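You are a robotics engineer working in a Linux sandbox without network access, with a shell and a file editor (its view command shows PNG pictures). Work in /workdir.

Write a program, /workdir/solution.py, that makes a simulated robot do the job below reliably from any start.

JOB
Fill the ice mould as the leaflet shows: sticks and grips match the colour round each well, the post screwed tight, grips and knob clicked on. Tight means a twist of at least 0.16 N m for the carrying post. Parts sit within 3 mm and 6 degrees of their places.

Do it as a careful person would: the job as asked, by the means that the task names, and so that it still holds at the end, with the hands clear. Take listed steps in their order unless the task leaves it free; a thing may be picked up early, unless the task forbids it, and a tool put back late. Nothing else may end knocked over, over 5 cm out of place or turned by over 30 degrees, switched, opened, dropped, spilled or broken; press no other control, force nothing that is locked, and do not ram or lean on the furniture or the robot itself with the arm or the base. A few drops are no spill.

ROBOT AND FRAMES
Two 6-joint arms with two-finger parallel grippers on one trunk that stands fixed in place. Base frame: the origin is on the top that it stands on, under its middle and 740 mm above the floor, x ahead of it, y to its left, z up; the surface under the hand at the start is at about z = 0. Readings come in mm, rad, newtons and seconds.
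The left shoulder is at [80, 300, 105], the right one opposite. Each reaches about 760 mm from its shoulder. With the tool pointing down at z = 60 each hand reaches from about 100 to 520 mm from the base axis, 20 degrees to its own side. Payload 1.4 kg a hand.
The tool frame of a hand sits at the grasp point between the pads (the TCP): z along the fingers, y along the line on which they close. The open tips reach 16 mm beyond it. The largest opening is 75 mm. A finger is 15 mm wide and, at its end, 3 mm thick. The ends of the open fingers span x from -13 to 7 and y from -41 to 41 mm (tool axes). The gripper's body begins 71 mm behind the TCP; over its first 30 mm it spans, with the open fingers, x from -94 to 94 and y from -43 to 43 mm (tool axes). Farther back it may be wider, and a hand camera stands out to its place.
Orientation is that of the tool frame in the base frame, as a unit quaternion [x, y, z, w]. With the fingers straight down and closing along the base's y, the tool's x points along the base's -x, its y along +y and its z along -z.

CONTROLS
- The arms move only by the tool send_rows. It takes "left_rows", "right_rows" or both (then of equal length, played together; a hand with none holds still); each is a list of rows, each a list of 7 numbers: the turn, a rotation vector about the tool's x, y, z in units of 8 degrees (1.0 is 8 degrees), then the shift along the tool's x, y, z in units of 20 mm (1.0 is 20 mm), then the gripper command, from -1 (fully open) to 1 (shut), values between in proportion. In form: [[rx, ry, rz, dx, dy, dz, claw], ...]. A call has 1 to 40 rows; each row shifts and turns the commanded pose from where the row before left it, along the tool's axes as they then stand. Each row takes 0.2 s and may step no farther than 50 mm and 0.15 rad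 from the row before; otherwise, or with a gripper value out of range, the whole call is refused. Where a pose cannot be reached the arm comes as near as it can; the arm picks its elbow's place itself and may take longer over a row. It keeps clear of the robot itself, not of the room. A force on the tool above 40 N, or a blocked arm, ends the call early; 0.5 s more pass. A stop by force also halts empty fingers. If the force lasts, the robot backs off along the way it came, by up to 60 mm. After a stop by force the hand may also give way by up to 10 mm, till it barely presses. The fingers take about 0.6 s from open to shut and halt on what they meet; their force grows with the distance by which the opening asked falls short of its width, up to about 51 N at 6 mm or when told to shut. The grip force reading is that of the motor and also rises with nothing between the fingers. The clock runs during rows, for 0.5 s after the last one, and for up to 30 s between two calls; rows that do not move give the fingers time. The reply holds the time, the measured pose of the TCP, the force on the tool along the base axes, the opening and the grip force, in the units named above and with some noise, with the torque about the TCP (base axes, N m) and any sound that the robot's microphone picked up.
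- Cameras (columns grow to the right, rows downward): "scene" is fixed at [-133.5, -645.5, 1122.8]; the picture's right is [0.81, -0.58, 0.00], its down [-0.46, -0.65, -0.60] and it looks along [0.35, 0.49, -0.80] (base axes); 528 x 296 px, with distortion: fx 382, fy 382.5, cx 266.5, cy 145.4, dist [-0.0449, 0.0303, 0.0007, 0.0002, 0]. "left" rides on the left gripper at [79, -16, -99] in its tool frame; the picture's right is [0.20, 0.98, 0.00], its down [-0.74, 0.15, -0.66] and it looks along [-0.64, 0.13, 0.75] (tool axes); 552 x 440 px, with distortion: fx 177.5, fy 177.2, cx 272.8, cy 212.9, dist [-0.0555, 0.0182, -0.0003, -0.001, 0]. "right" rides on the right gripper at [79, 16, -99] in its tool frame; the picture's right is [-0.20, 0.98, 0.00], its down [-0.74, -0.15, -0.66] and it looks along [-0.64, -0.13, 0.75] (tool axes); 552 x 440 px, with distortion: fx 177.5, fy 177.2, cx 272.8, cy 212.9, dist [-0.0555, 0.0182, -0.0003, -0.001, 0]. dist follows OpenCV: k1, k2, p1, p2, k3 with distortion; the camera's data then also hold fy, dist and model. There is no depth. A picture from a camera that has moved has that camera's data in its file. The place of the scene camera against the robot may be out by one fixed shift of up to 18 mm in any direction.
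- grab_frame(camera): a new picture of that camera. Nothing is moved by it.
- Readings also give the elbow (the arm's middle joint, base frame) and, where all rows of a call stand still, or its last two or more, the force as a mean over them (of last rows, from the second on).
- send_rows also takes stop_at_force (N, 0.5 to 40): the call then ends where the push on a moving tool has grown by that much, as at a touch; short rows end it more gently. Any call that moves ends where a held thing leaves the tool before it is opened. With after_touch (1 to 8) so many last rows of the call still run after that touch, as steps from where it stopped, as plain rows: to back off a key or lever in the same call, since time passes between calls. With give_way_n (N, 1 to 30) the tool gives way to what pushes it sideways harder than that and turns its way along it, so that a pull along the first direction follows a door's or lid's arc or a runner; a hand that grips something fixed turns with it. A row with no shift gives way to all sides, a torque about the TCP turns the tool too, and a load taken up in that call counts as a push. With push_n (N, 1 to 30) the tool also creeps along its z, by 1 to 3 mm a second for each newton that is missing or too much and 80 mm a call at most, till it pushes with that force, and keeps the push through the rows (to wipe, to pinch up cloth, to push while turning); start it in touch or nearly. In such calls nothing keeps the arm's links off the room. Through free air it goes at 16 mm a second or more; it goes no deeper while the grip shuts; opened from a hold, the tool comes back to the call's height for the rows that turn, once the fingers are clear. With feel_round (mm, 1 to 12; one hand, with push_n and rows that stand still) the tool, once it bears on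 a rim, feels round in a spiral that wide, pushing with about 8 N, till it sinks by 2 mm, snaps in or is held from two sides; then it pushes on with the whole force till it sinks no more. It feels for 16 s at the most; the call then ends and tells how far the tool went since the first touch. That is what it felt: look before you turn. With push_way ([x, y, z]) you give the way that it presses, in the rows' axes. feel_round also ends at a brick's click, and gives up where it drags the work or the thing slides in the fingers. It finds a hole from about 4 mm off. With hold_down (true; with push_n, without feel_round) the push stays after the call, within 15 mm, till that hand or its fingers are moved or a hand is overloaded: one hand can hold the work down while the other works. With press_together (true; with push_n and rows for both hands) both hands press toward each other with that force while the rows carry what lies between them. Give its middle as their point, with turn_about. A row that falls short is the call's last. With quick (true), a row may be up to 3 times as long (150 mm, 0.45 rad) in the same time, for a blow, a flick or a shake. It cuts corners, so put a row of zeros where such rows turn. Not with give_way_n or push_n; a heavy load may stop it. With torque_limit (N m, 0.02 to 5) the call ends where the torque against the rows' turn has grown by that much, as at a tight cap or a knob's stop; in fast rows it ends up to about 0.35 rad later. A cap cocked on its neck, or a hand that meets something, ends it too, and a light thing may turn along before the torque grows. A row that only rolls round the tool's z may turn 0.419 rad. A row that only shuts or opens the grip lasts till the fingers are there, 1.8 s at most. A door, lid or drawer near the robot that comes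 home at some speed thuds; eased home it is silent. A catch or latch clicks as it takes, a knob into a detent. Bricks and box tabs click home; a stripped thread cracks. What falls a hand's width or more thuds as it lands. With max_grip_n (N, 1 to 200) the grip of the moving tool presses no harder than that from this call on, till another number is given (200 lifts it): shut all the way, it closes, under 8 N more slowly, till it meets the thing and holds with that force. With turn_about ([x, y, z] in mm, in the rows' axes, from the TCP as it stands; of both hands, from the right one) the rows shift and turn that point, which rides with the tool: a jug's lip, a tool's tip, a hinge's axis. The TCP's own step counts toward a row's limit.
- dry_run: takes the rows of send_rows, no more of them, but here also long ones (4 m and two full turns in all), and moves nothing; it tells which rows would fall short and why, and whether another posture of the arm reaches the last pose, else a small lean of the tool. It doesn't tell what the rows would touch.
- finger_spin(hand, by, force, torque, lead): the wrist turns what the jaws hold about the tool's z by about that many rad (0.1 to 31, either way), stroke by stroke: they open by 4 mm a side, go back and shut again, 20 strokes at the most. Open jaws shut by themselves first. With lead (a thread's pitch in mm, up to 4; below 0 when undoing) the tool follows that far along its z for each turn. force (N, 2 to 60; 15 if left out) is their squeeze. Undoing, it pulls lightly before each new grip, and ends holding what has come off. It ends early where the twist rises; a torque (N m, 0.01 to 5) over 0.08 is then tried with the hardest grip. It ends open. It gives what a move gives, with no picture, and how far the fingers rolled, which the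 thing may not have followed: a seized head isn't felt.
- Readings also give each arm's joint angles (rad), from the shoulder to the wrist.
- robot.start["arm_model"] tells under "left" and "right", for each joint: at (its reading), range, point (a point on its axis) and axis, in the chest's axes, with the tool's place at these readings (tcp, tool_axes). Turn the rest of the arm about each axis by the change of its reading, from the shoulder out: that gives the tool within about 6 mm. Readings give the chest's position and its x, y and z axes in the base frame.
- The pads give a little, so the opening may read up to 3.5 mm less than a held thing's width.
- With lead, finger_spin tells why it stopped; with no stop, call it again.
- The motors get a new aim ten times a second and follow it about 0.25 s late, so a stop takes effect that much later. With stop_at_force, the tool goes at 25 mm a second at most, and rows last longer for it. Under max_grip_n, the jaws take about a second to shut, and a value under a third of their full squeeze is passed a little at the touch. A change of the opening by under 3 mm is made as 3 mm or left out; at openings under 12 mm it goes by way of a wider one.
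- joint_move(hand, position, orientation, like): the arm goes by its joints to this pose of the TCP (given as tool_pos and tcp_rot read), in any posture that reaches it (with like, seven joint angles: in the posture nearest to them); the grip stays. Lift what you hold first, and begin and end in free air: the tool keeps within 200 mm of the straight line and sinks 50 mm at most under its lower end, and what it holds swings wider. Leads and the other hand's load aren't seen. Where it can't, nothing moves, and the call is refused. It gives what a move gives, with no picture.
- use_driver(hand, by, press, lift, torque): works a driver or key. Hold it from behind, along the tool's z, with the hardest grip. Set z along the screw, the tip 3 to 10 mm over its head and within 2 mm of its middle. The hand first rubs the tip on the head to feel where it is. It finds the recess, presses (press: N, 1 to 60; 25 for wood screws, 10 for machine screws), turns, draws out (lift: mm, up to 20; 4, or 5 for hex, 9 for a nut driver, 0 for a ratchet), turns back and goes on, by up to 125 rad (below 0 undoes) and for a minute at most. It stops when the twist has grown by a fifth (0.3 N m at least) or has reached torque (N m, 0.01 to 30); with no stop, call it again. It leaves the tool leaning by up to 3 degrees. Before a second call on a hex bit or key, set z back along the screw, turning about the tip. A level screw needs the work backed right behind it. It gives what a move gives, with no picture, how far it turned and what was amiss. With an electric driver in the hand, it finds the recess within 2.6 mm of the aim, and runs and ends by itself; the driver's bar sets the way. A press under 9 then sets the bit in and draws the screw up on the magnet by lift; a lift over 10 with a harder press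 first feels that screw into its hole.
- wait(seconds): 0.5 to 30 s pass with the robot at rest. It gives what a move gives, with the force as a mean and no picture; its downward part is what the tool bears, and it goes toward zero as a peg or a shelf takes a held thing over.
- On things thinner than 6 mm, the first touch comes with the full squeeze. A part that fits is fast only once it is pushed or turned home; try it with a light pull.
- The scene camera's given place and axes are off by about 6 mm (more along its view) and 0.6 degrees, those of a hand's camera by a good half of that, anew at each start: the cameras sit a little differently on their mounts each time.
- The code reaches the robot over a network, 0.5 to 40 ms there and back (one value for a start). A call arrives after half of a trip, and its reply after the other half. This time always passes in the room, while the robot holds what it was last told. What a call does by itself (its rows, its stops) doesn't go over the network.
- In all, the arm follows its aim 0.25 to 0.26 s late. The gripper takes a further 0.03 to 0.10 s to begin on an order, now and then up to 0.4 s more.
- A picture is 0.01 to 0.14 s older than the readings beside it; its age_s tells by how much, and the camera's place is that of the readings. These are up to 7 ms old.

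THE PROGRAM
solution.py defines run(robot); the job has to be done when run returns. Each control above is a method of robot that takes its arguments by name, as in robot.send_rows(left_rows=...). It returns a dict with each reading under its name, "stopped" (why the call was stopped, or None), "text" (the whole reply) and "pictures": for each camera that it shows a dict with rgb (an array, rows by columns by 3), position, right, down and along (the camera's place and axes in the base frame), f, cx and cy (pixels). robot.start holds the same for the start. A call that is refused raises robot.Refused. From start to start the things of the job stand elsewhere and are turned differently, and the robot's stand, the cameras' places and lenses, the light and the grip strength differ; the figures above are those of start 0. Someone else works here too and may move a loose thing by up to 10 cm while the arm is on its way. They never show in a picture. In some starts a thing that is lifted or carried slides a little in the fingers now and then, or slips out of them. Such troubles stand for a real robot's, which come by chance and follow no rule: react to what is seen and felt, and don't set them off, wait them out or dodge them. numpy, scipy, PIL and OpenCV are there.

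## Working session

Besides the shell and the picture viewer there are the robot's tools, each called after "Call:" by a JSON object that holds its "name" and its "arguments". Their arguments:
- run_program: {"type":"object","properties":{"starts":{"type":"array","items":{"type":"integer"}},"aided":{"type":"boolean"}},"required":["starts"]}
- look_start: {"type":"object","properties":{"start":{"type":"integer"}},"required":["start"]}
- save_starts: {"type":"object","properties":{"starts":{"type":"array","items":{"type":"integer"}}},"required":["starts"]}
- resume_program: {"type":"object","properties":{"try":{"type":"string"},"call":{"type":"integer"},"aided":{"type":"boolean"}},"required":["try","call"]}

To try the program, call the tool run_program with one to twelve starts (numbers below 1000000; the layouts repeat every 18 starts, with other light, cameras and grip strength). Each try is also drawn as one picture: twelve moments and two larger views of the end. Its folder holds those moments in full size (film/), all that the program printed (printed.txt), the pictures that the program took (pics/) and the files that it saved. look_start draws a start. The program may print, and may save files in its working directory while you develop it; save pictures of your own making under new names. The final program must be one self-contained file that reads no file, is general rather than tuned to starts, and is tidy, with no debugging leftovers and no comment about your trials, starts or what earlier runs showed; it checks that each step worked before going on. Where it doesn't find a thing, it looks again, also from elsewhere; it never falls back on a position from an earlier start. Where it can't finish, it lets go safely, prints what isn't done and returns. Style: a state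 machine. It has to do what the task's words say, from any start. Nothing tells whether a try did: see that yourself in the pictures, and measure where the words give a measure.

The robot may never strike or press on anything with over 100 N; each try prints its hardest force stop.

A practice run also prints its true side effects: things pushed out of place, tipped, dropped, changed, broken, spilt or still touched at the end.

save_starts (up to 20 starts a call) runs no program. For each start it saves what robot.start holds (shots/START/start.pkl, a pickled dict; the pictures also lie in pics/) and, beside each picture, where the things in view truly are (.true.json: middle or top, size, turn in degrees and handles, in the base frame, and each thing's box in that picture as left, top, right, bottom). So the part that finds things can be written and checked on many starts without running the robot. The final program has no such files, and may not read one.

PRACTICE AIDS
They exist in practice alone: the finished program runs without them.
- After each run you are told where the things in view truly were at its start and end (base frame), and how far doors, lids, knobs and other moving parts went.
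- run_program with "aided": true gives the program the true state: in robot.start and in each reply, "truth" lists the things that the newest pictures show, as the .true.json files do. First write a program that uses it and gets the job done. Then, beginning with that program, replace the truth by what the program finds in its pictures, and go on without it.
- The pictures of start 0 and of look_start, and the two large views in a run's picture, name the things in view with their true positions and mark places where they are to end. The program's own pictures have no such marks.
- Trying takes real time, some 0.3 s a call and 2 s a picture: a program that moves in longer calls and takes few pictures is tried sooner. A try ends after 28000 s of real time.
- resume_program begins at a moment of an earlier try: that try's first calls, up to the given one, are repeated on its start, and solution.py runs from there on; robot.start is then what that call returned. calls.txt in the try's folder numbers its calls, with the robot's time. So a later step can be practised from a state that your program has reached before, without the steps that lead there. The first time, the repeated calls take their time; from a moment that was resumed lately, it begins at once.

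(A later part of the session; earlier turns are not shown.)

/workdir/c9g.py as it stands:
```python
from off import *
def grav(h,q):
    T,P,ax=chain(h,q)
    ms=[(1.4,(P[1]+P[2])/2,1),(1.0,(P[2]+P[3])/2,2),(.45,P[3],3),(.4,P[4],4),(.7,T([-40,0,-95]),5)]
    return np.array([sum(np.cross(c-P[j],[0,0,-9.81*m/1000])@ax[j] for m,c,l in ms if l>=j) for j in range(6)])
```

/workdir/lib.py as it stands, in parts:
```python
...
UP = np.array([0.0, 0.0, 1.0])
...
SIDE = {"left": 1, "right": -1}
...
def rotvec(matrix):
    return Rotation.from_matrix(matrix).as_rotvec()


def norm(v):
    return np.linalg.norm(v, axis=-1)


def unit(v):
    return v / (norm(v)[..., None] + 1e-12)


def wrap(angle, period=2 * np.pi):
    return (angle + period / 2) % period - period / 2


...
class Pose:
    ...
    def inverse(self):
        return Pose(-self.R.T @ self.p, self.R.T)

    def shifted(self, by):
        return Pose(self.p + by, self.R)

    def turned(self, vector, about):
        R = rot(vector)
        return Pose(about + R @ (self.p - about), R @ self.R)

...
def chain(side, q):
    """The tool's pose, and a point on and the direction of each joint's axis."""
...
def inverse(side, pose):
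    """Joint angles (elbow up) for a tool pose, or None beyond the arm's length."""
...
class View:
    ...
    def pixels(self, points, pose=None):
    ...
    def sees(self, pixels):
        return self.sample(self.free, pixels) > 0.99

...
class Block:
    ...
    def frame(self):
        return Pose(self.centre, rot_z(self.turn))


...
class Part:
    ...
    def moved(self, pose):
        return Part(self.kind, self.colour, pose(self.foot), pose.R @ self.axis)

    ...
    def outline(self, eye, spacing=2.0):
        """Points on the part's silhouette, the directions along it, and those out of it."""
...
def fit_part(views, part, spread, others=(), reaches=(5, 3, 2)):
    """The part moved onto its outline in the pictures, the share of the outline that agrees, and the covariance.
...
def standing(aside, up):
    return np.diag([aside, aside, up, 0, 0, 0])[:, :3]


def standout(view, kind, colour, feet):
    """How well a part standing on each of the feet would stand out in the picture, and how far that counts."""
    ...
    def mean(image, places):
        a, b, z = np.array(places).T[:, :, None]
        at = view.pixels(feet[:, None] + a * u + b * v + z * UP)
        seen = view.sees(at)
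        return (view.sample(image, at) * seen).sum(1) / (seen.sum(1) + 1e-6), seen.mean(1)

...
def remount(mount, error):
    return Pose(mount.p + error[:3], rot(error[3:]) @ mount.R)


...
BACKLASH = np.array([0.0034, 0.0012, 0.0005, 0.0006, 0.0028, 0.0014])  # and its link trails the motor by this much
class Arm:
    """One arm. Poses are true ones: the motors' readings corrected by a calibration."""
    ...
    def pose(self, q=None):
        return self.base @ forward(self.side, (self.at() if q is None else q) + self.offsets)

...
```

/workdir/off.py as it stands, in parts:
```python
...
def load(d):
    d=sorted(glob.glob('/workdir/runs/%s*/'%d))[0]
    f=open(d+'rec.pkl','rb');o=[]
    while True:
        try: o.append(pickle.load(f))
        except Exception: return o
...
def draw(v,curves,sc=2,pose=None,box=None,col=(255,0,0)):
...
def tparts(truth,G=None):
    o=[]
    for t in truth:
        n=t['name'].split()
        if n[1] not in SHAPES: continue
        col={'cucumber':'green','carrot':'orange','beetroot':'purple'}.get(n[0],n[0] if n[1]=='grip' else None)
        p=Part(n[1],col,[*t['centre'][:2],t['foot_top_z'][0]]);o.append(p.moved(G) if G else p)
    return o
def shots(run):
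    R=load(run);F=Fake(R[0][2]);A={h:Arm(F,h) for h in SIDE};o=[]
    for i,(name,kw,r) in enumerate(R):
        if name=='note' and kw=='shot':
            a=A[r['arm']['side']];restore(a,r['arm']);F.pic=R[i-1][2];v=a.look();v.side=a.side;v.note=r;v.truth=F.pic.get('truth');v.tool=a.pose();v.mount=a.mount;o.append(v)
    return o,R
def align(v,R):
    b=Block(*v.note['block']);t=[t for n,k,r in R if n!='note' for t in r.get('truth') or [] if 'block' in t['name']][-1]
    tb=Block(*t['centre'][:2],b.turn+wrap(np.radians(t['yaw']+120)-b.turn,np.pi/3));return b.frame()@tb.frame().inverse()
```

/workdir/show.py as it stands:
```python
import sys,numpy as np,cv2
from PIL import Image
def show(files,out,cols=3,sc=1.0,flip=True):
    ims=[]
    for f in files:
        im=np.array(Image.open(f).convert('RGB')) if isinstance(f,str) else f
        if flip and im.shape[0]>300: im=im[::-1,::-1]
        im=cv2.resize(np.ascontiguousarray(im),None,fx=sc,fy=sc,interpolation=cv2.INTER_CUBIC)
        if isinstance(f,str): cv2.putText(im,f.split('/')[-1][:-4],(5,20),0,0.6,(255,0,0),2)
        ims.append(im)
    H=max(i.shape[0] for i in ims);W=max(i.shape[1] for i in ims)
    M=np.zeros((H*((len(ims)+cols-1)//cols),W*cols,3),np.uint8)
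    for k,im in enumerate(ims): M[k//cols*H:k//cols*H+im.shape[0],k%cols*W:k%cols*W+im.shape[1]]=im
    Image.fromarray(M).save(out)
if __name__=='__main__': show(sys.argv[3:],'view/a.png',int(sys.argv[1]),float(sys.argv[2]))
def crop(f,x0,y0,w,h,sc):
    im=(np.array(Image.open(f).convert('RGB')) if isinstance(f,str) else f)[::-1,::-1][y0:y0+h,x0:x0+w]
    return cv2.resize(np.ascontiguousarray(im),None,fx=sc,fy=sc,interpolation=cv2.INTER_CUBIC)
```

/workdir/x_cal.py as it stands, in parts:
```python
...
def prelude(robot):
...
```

View /workdir/view/a.png

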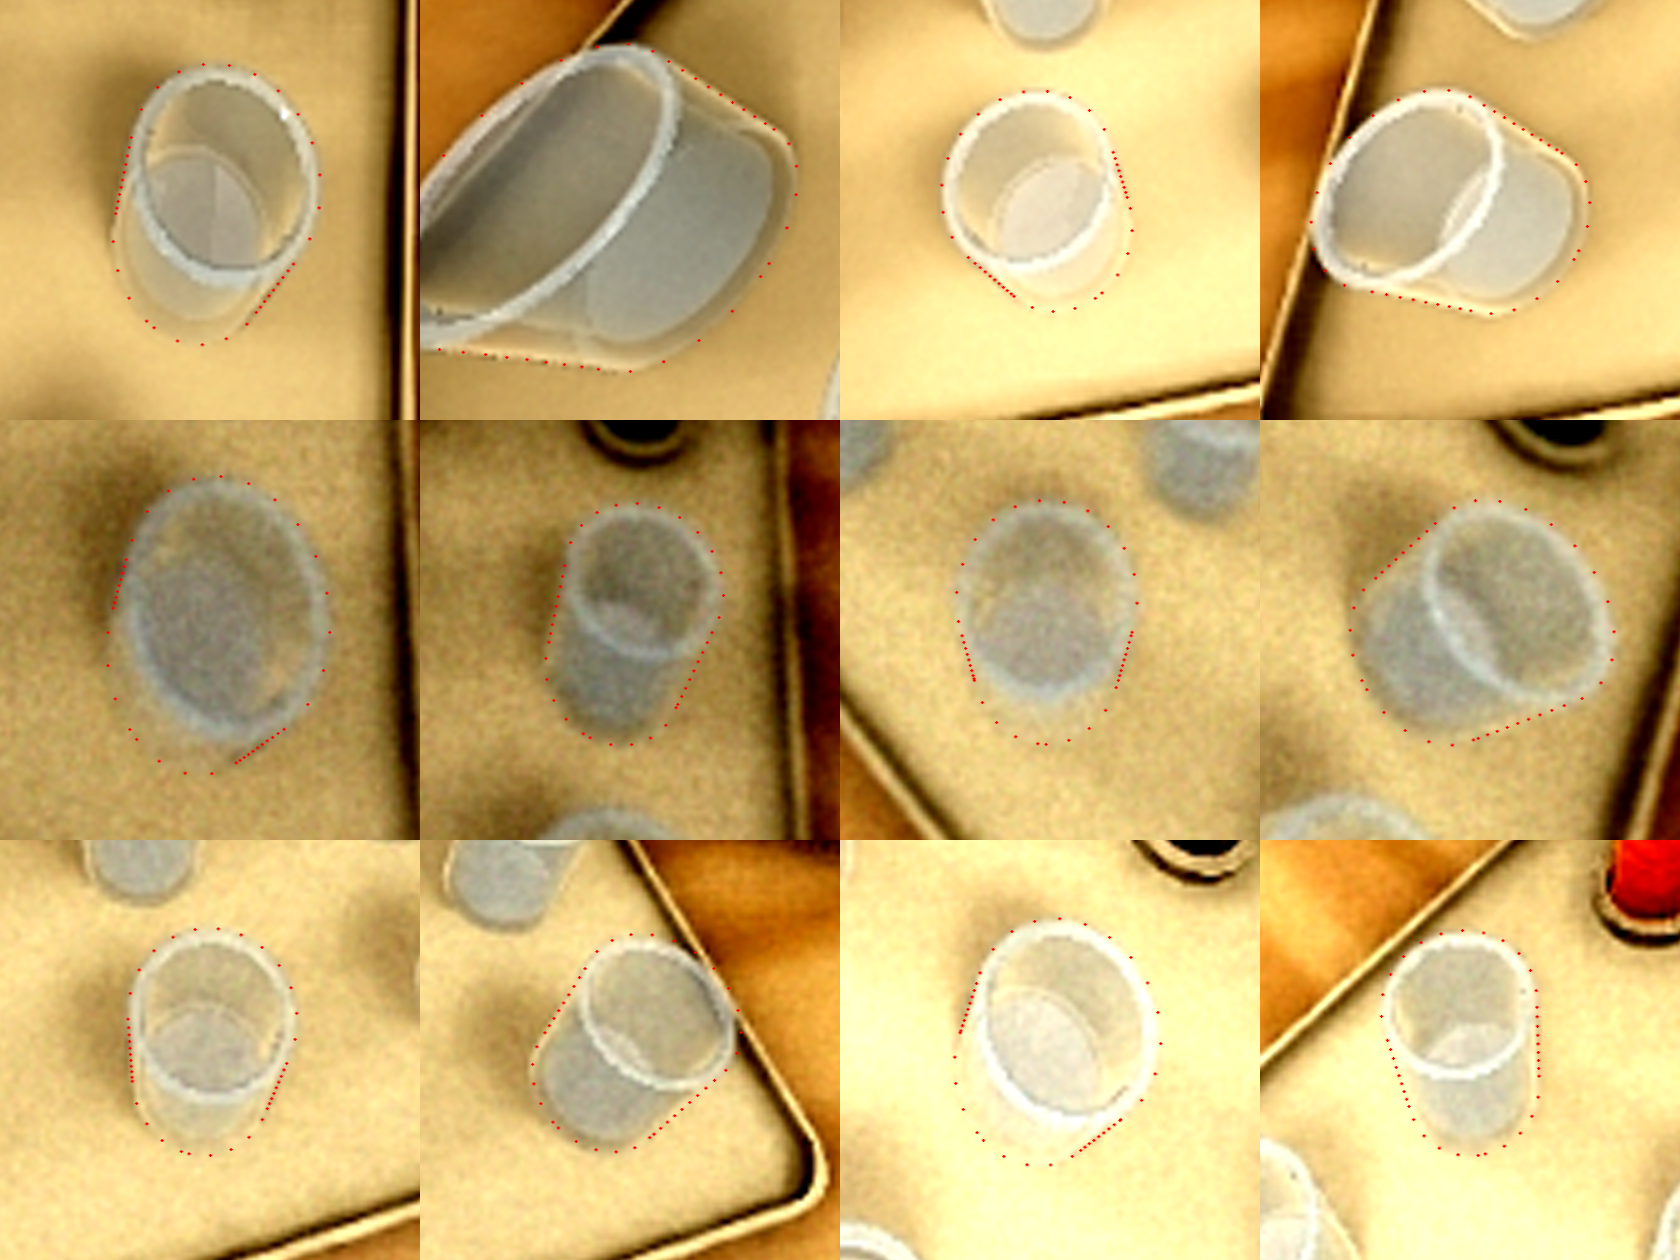

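```bash
cd /workdir && cat > c12.py <<'E'
from off import *
import lib
out={}
S=[];orig=Arm.calibrate
class Replay:
    def __init__(s,R): s.R=[x for x in R if x[0] not in('note','start')];s.i=0;s.start=R[0][2];s.truth=s.start.get('truth');s.n=0
    def note(s,*a,**k): pass
    def nxt(s,name):
        n,k,r=s.R[s.i];assert n==name,(n,name,s.i);s.i+=1;return r
    def send_rows(s,**k): return s.nxt('send_rows')
    def grab_frame(s,**k): return s.nxt('grab_frame')
def cal(self,sight,fing):
    out[run,self.side]=dict(s=[(v.q,v.play,c) for v,c in sight],fing=fing,mount=self.given_mount);return orig(self,sight,fing)
Arm.calibrate=cal
import io,contextlib
for run in ('008_start0','008_start8','008_start16','008_start2'):
    R=load(run)
    with contextlib.redirect_stdout(io.StringIO()): A,b=prelude(Replay(R))
    V,_=shots(run);T=tparts(V[0].truth);G=align(V[0],R)
    t=[t for t in V[0].truth if 'block' in t['name']][0]
    for h in SIDE:
        d=out[run,h];d['true']=(*t['centre'][:2],b.turn+wrap(np.radians(t['yaw']+120)-b.turn,np.pi/3));d['rays']=[]
        for v in V:
            if v.side!=h: continue
            TG=[p.moved(G) for p in T]
            for p,p0 in zip(TG,T):
                if p.kind=='post' or str(p)=='green stick' or norm(p.foot-v.pose.p)>330 or v.sees(v.pixels(p.outline(v.pose.p)[0])).mean()<.9: continue
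                q,sh,cov=fit_part([v],p,standing(4,1.5),[o for o in TG if o is not p])
                if sh>.65: d['rays'].append((v.q,v.play,unit(v.pose.inverse()(q.foot+UP*q.height*.6)),p0.foot+UP*q.height*.6))
        print(run,h,len(d['s']),len(d['rays']))
pickle.dump(out,open('cal8.pkl','wb'))
E
python3 c12.py; cat > c13.py <<'E'
from off import *
from c9g import grav
D=pickle.load(open('cal8.pkl','rb'));tot={}
for key,d in D.items():
    h=key[1];foot=np.array([60,300.*SIDE[h],0]);me,I=d['fing']
    b=Block(*d['true'])
    def cam(x,q,play):
        T,P,ax=chain(h,q+(x[:6]-x[6:12]*play+x[28:34]*grav(h,q)+x[34:40]*(q-[.4,.3,1.2,1,1.57,0]))/1000)
        T=T.shifted(x[25]*unit(P[2]-P[1])+x[26]*unit(P[3]-P[2])+x[27]*unit(P[4]-P[3]))
        return (T@remount(d['mount'],me+x[18:24]*[1,1,1,1e-3,1e-3,1e-3])).turned([x[12]/1000,x[13]/1000,0],foot).shifted(x[14:17])
    k0=round((np.arctan2(*(cam(np.zeros(44),*d['s'][0][:2])@d['s'][0][2].inverse()).R[1::-1,0])-b.turn)/(np.pi/3))
    def res(x):
        F=Block(*(d['true']+np.array([x[40],x[41],x[17]/1000+k0*np.pi/3]))).frame();o=[]
        for q,play,c in d['s']:
            S=cam(x,q,play)@Pose(c.p*(1+x[24]/1000),c.R).inverse();o+=[(S.p-F.p)/.35,rotvec(S.R@F.R.T)/.0013]
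        r=[]
        for q,play,ray,p in d['rays']:
            l=cam(x,q,play).inverse()(p);r.append((l-ray*norm(l))/1.)
        return np.concatenate(o),np.concatenate(r)
    for name,idx,s in (('min',[],0),('basexy',[14,15],10),('scale',[24],30),('basexy+scale',[14,15,24],[10,10,30]),('len',[25,26,27],5),('sag',[29,30,31],[3,3,10]),('gain',list(range(34,40)),20),('basexy+sag',[14,15,29,30,31],[10,10,3,3,10]),('basexy+gain',[14,15,*range(34,40)],[10,10]+[20]*6)):
        sg=np.full(44,1e-3);sg[:24]=[50]*6+[.8]*6+[15,15,1e-3,1e-3,6,5]+[.6]*3+[3]*3;sg[40:42]=.3;sg[idx]=s;x0=np.zeros(44);x0[6:12]=BACKLASH*1000
        r=least_squares(lambda x:np.r_[(*res(x),(x-x0)/sg)],x0,x_scale=sg,max_nfev=12)
        a,c=res(r.x);tot.setdefault(name,[]).append(np.r_[a.std(),c.std(),r.x[[12,13,16]],r.x[idx]])
for k,v in tot.items(): print(k);print(np.array(v))
print(list(D))
E
time python3 c13.py
```

```text
008_start0 left 8 23
008_start0 right 8 5
008_start8 left 7 22
008_start8 right 8 4
008_start16 left 8 24
008_start16 right 8 5
008_start2 left 6 26
008_start2 right 8 4
min
[[  1.19   1.11   3.34 -13.22   3.63]
 [  1.41   1.58  -7.56  -4.46   2.47]
 [  0.9    0.74   3.91 -15.59   2.26]
 [  2.47   2.67   6.75 -51.33  -3.17]
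 [  2.62   1.59 -12.59 -17.89  -2.78]
 [  2.36   1.78   3.2  -37.23  -4.27]
 [  1.63   1.24   0.87 -13.87   7.7 ]
 [  1.71   1.08  -3.42 -18.42   2.2 ]]
basexy
[[  1.17   0.75   1.82 -17.91   1.49   4.42   2.31]
 [  1.15   0.73  -3.66 -10.78   0.2    8.31  -4.82]
 [  0.86   0.7    0.97 -18.82   0.17   2.49  -0.02]
 [  0.87   0.64  -7.01 -13.53   1.28 -12.44  -0.71]
 [  1.05   0.78  -4.06  -2.16   2.99 -11.34  -5.36]
 [  0.92   0.63  -4.07 -23.51   5.5  -11.09  -1.32]
 [  1.2    0.85  -6.2  -25.14  -0.25  10.12  -3.91]
 [  0.81   0.88  -4.24  -7.07   2.43  -6.71   1.84]]
scale
[[  1.2    1.02   6.19 -11.68   1.7   -7.23]
 [  1.41   1.59  -7.71  -4.45   2.35  -0.48]
 [  0.96   0.61   7.09 -14.1    1.34  -8.13]
 [  2.43   2.68   5.27 -50.02  -3.07  -8.14]
 [  2.59   1.57 -10.81 -16.43  -3.17  -4.47]
 [  2.24   1.67  -1.9  -34.81  -5.87 -11.49]
 [  1.47   0.88  10.3  -11.87   6.1  -16.95]
 [  1.51   0.88  -7.5  -15.44   2.75 -14.42]]
basexy+scale
[[  1.13   0.63   4.42 -16.55  -0.5    4.48   2.1   -7.08]
 [  1.1    0.65  -4.8  -11.62  -1.67   9.1   -4.68  -5.16]
 [  0.9    0.58   3.56 -17.14  -0.79   2.05  -0.52  -8.22]
 [  0.84   0.63  -7.8  -12.85   1.22 -12.38  -0.54  -4.76]
 [  1.02   0.65  -1.01   0.82   2.3  -11.52  -5.64  -7.37]
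 [  0.93   0.58  -4.96 -23.39   4.8  -10.76  -1.21  -2.47]
 [  0.91   0.49  -0.82 -19.37  -0.95   6.67  -4.97 -17.11]
 [  0.74   0.7   -6.22  -6.33   2.6   -6.19   1.99  -7.  ]]
len
[[  1.26   0.97   0.96 -15.31   4.55  -1.95   0.9   -2.92]
 [  1.32   1.42  -5.3   -5.98  -2.61  -1.42   1.89  -5.39]
 [  0.89   0.67  -1.17 -19.08  -1.16  -0.02   1.97  -2.52]
 [  1.93   2.53   1.08 -29.49  -3.94  -1.57  -6.49  -5.15]
 [  2.19   1.55  -5.8   -8.63   0.85   1.95  -5.59   0.92]
 [  1.96   1.55   2.17 -27.06  -1.     0.78  -5.96  -3.23]
 [  1.34   0.89 -12.74 -18.5    5.89  -3.22   6.25  -1.67]
 [  1.4    1.15  -5.29 -12.94   1.38   3.    -3.61   0.3 ]]
sag
[[  1.13   1.1    2.86 -13.38   3.54   0.26   3.77   2.89]
 [  1.33   1.55  -6.56  -2.43   1.48   0.58   3.05   6.1 ]
 [  0.92   0.61   1.56 -17.09   2.34  -0.73  -0.77   8.51]
 [  2.     2.5    2.47 -36.41  -1.89   2.4   -2.73  15.25]
 [  2.15   1.52  -7.96 -11.43  -1.53   1.7   -5.53   3.53]
 [  1.78   1.53   6.45 -26.6   -3.73   2.27   0.34   2.29]
 [  1.5    0.86  -2.55 -16.14   8.25  -2.66  -4.14  14.78]
 [  1.55   1.22   0.38 -13.82   2.52   1.62  -1.94   5.55]]
gain
[[  1.16   0.95   1.13 -13.84   3.12  -6.4   -3.03  -3.93  -8.17  -8.78  -1.15]
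 [  1.42   1.15  -4.36  -3.24   3.39  -6.78  -3.2   -5.75  -4.63  -3.79  -2.13]
 [  0.76   0.61   0.44 -18.71   3.11   0.03  -8.21  -5.25  -7.61  -8.03  -0.39]
 [  1.9    1.02   6.11 -37.25  -6.46  18.49  14.05  -4.13 -22.35 -10.54   2.4 ]
 [  1.86   1.37 -10.81 -18.35  -2.33  10.33  18.31   9.26   0.8  -14.43   1.38]
 [  1.5    0.64   1.59 -29.54  -4.4   14.63  15.43   2.43  -7.71 -12.23   3.32]
 [  1.63   0.91  -1.6  -14.75   8.67  -5.47 -22.45 -12.57  -9.38  -2.83  -1.46]
 [  1.41   0.5    0.26 -13.47  -0.35  14.52  16.44   2.23  -8.37  -9.6    2.3 ]]
basexy+sag
[[  1.09   0.75   1.77 -15.6    0.92   4.97   1.89   0.74   1.73   3.02]
 [  0.8    0.51   0.51  -6.92  -2.04   9.56  -3.78   1.42   2.24   6.71]
 [  0.9    0.62   1.1  -17.82   1.74   0.75   0.04  -0.64  -0.8    7.69]
 [  0.64   0.58  -6.37 -13.06   2.57 -12.23  -0.12   0.65   2.45   9.64]
 [  0.95   0.73  -3.36  -0.26   2.26 -10.86  -5.78   0.78  -1.36   9.39]
 [  0.66   0.47  -2.48 -22.     4.21 -10.38  -0.47   0.75   2.27   4.21]
 [  1.26   0.73  -5.09 -24.09   1.7    8.43  -2.72  -1.04  -2.9    9.95]
 [  0.73   0.69  -1.87  -4.99   2.43  -6.48   2.11   1.03   2.04   2.19]]
basexy+gain
[[  0.99   0.73   1.03 -17.1   -1.     5.35   1.9   -0.43   6.14   1.99  -5.29  -9.83  -0.48]
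 [  0.85   0.65   0.71  -8.99  -3.07  10.92  -3.96   2.15  12.51   3.32  -3.03  -4.82   0.52]
 [  0.68   0.55  -3.37 -21.53  -1.78   3.38  -2.24   6.97  -3.68  -5.12 -10.07 -10.45   1.  ]
 [  0.67   0.33  -4.79 -14.74   0.24 -12.96  -0.11  -5.45   2.03   1.15  -9.11  -5.1   -0.39]
 [  0.9    0.7   -5.59  -4.1    0.39 -10.22  -6.06   1.1    3.05  -1.94 -10.72 -10.64   0.1 ]
 [  0.73   0.46  -2.4  -22.92   3.26  -9.67  -0.51   0.65   5.06   0.22  -6.57  -6.11   1.56]
 [  1.22   0.66 -11.38 -24.41  -1.66   9.74  -6.45  11.81  -5.55  -9.23 -10.9   -8.34   0.75]
 [  0.7    0.69  -2.15  -6.83   1.52  -6.38   2.08  -1.23   7.4    1.58  -2.13  -4.83   0.07]]
[('008_start0', 'left'), ('008_start0', 'right'), ('008_start8', 'left'), ('008_start8', 'right'), ('008_start16', 'left'), ('008_start16', 'right'), ('008_start2', 'left'), ('008_start2', 'right')]
real	4m20.002s
user	4m36.670s
sys	0m0.322s
```

```bash
cd /workdir
cat > d10.py <<'E'
from off import *
ims=[]
for run,ks in (('008_start16',(4,6)),('008_start0',(4,6)),('008_start8',(6,)),('008_start2',(4,6,7))):
  V,R=shots(run);G=align(V[0],R);T=tparts(V[0].truth,G)
  for k in ks:
    v=V[k];p=[p for p in T if p.kind=='post'][0]
    q,sh,cov=fit_part([v],p,standing(4,1.5),[o for o in T if o is not p]);print(run,k,q.foot-p.foot,sh,standout(v,'post',None,q.foot[None]))
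    u=v.pixels(q.foot+65*UP);ims.append(draw(v,[q.outline(v.pose.p,6)[0]],4,box=(*u,105,130)))
show(ims,'view/a.png',4,1,flip=False)
E
python3 d10.py
```

```text
008_start16 4 [-6.13 -1.59  1.53] 0.5827814569536424 (array([0.35]), array([1.]))
008_start16 6 [ 0.3  -1.99 -0.86] 0.6549295774647887 (array([0.67]), array([1.]))
008_start0 4 [-5.37 -1.04  0.69] 0.5294117647058824 (array([0.38]), array([0.]))
008_start0 6 [-1.12 -1.44 -0.74] 0.6258503401360545 (array([0.45]), array([1.]))
008_start8 6 [ 0.14 -2.32 -1.34] 0.8014184397163121 (array([0.68]), array([1.]))
008_start2 4 [-3.87 -2.92 -0.03] 0.6218487394957983 (array([-0.12]), array([0.]))
008_start2 6 [-0.04 -2.32 -0.98] 0.746268656716418 (array([0.56]), array([1.]))
008_start2 7 [-0.52 -1.75  0.25] 0.6462585034013606 (array([0.28]), array([1.]))
```

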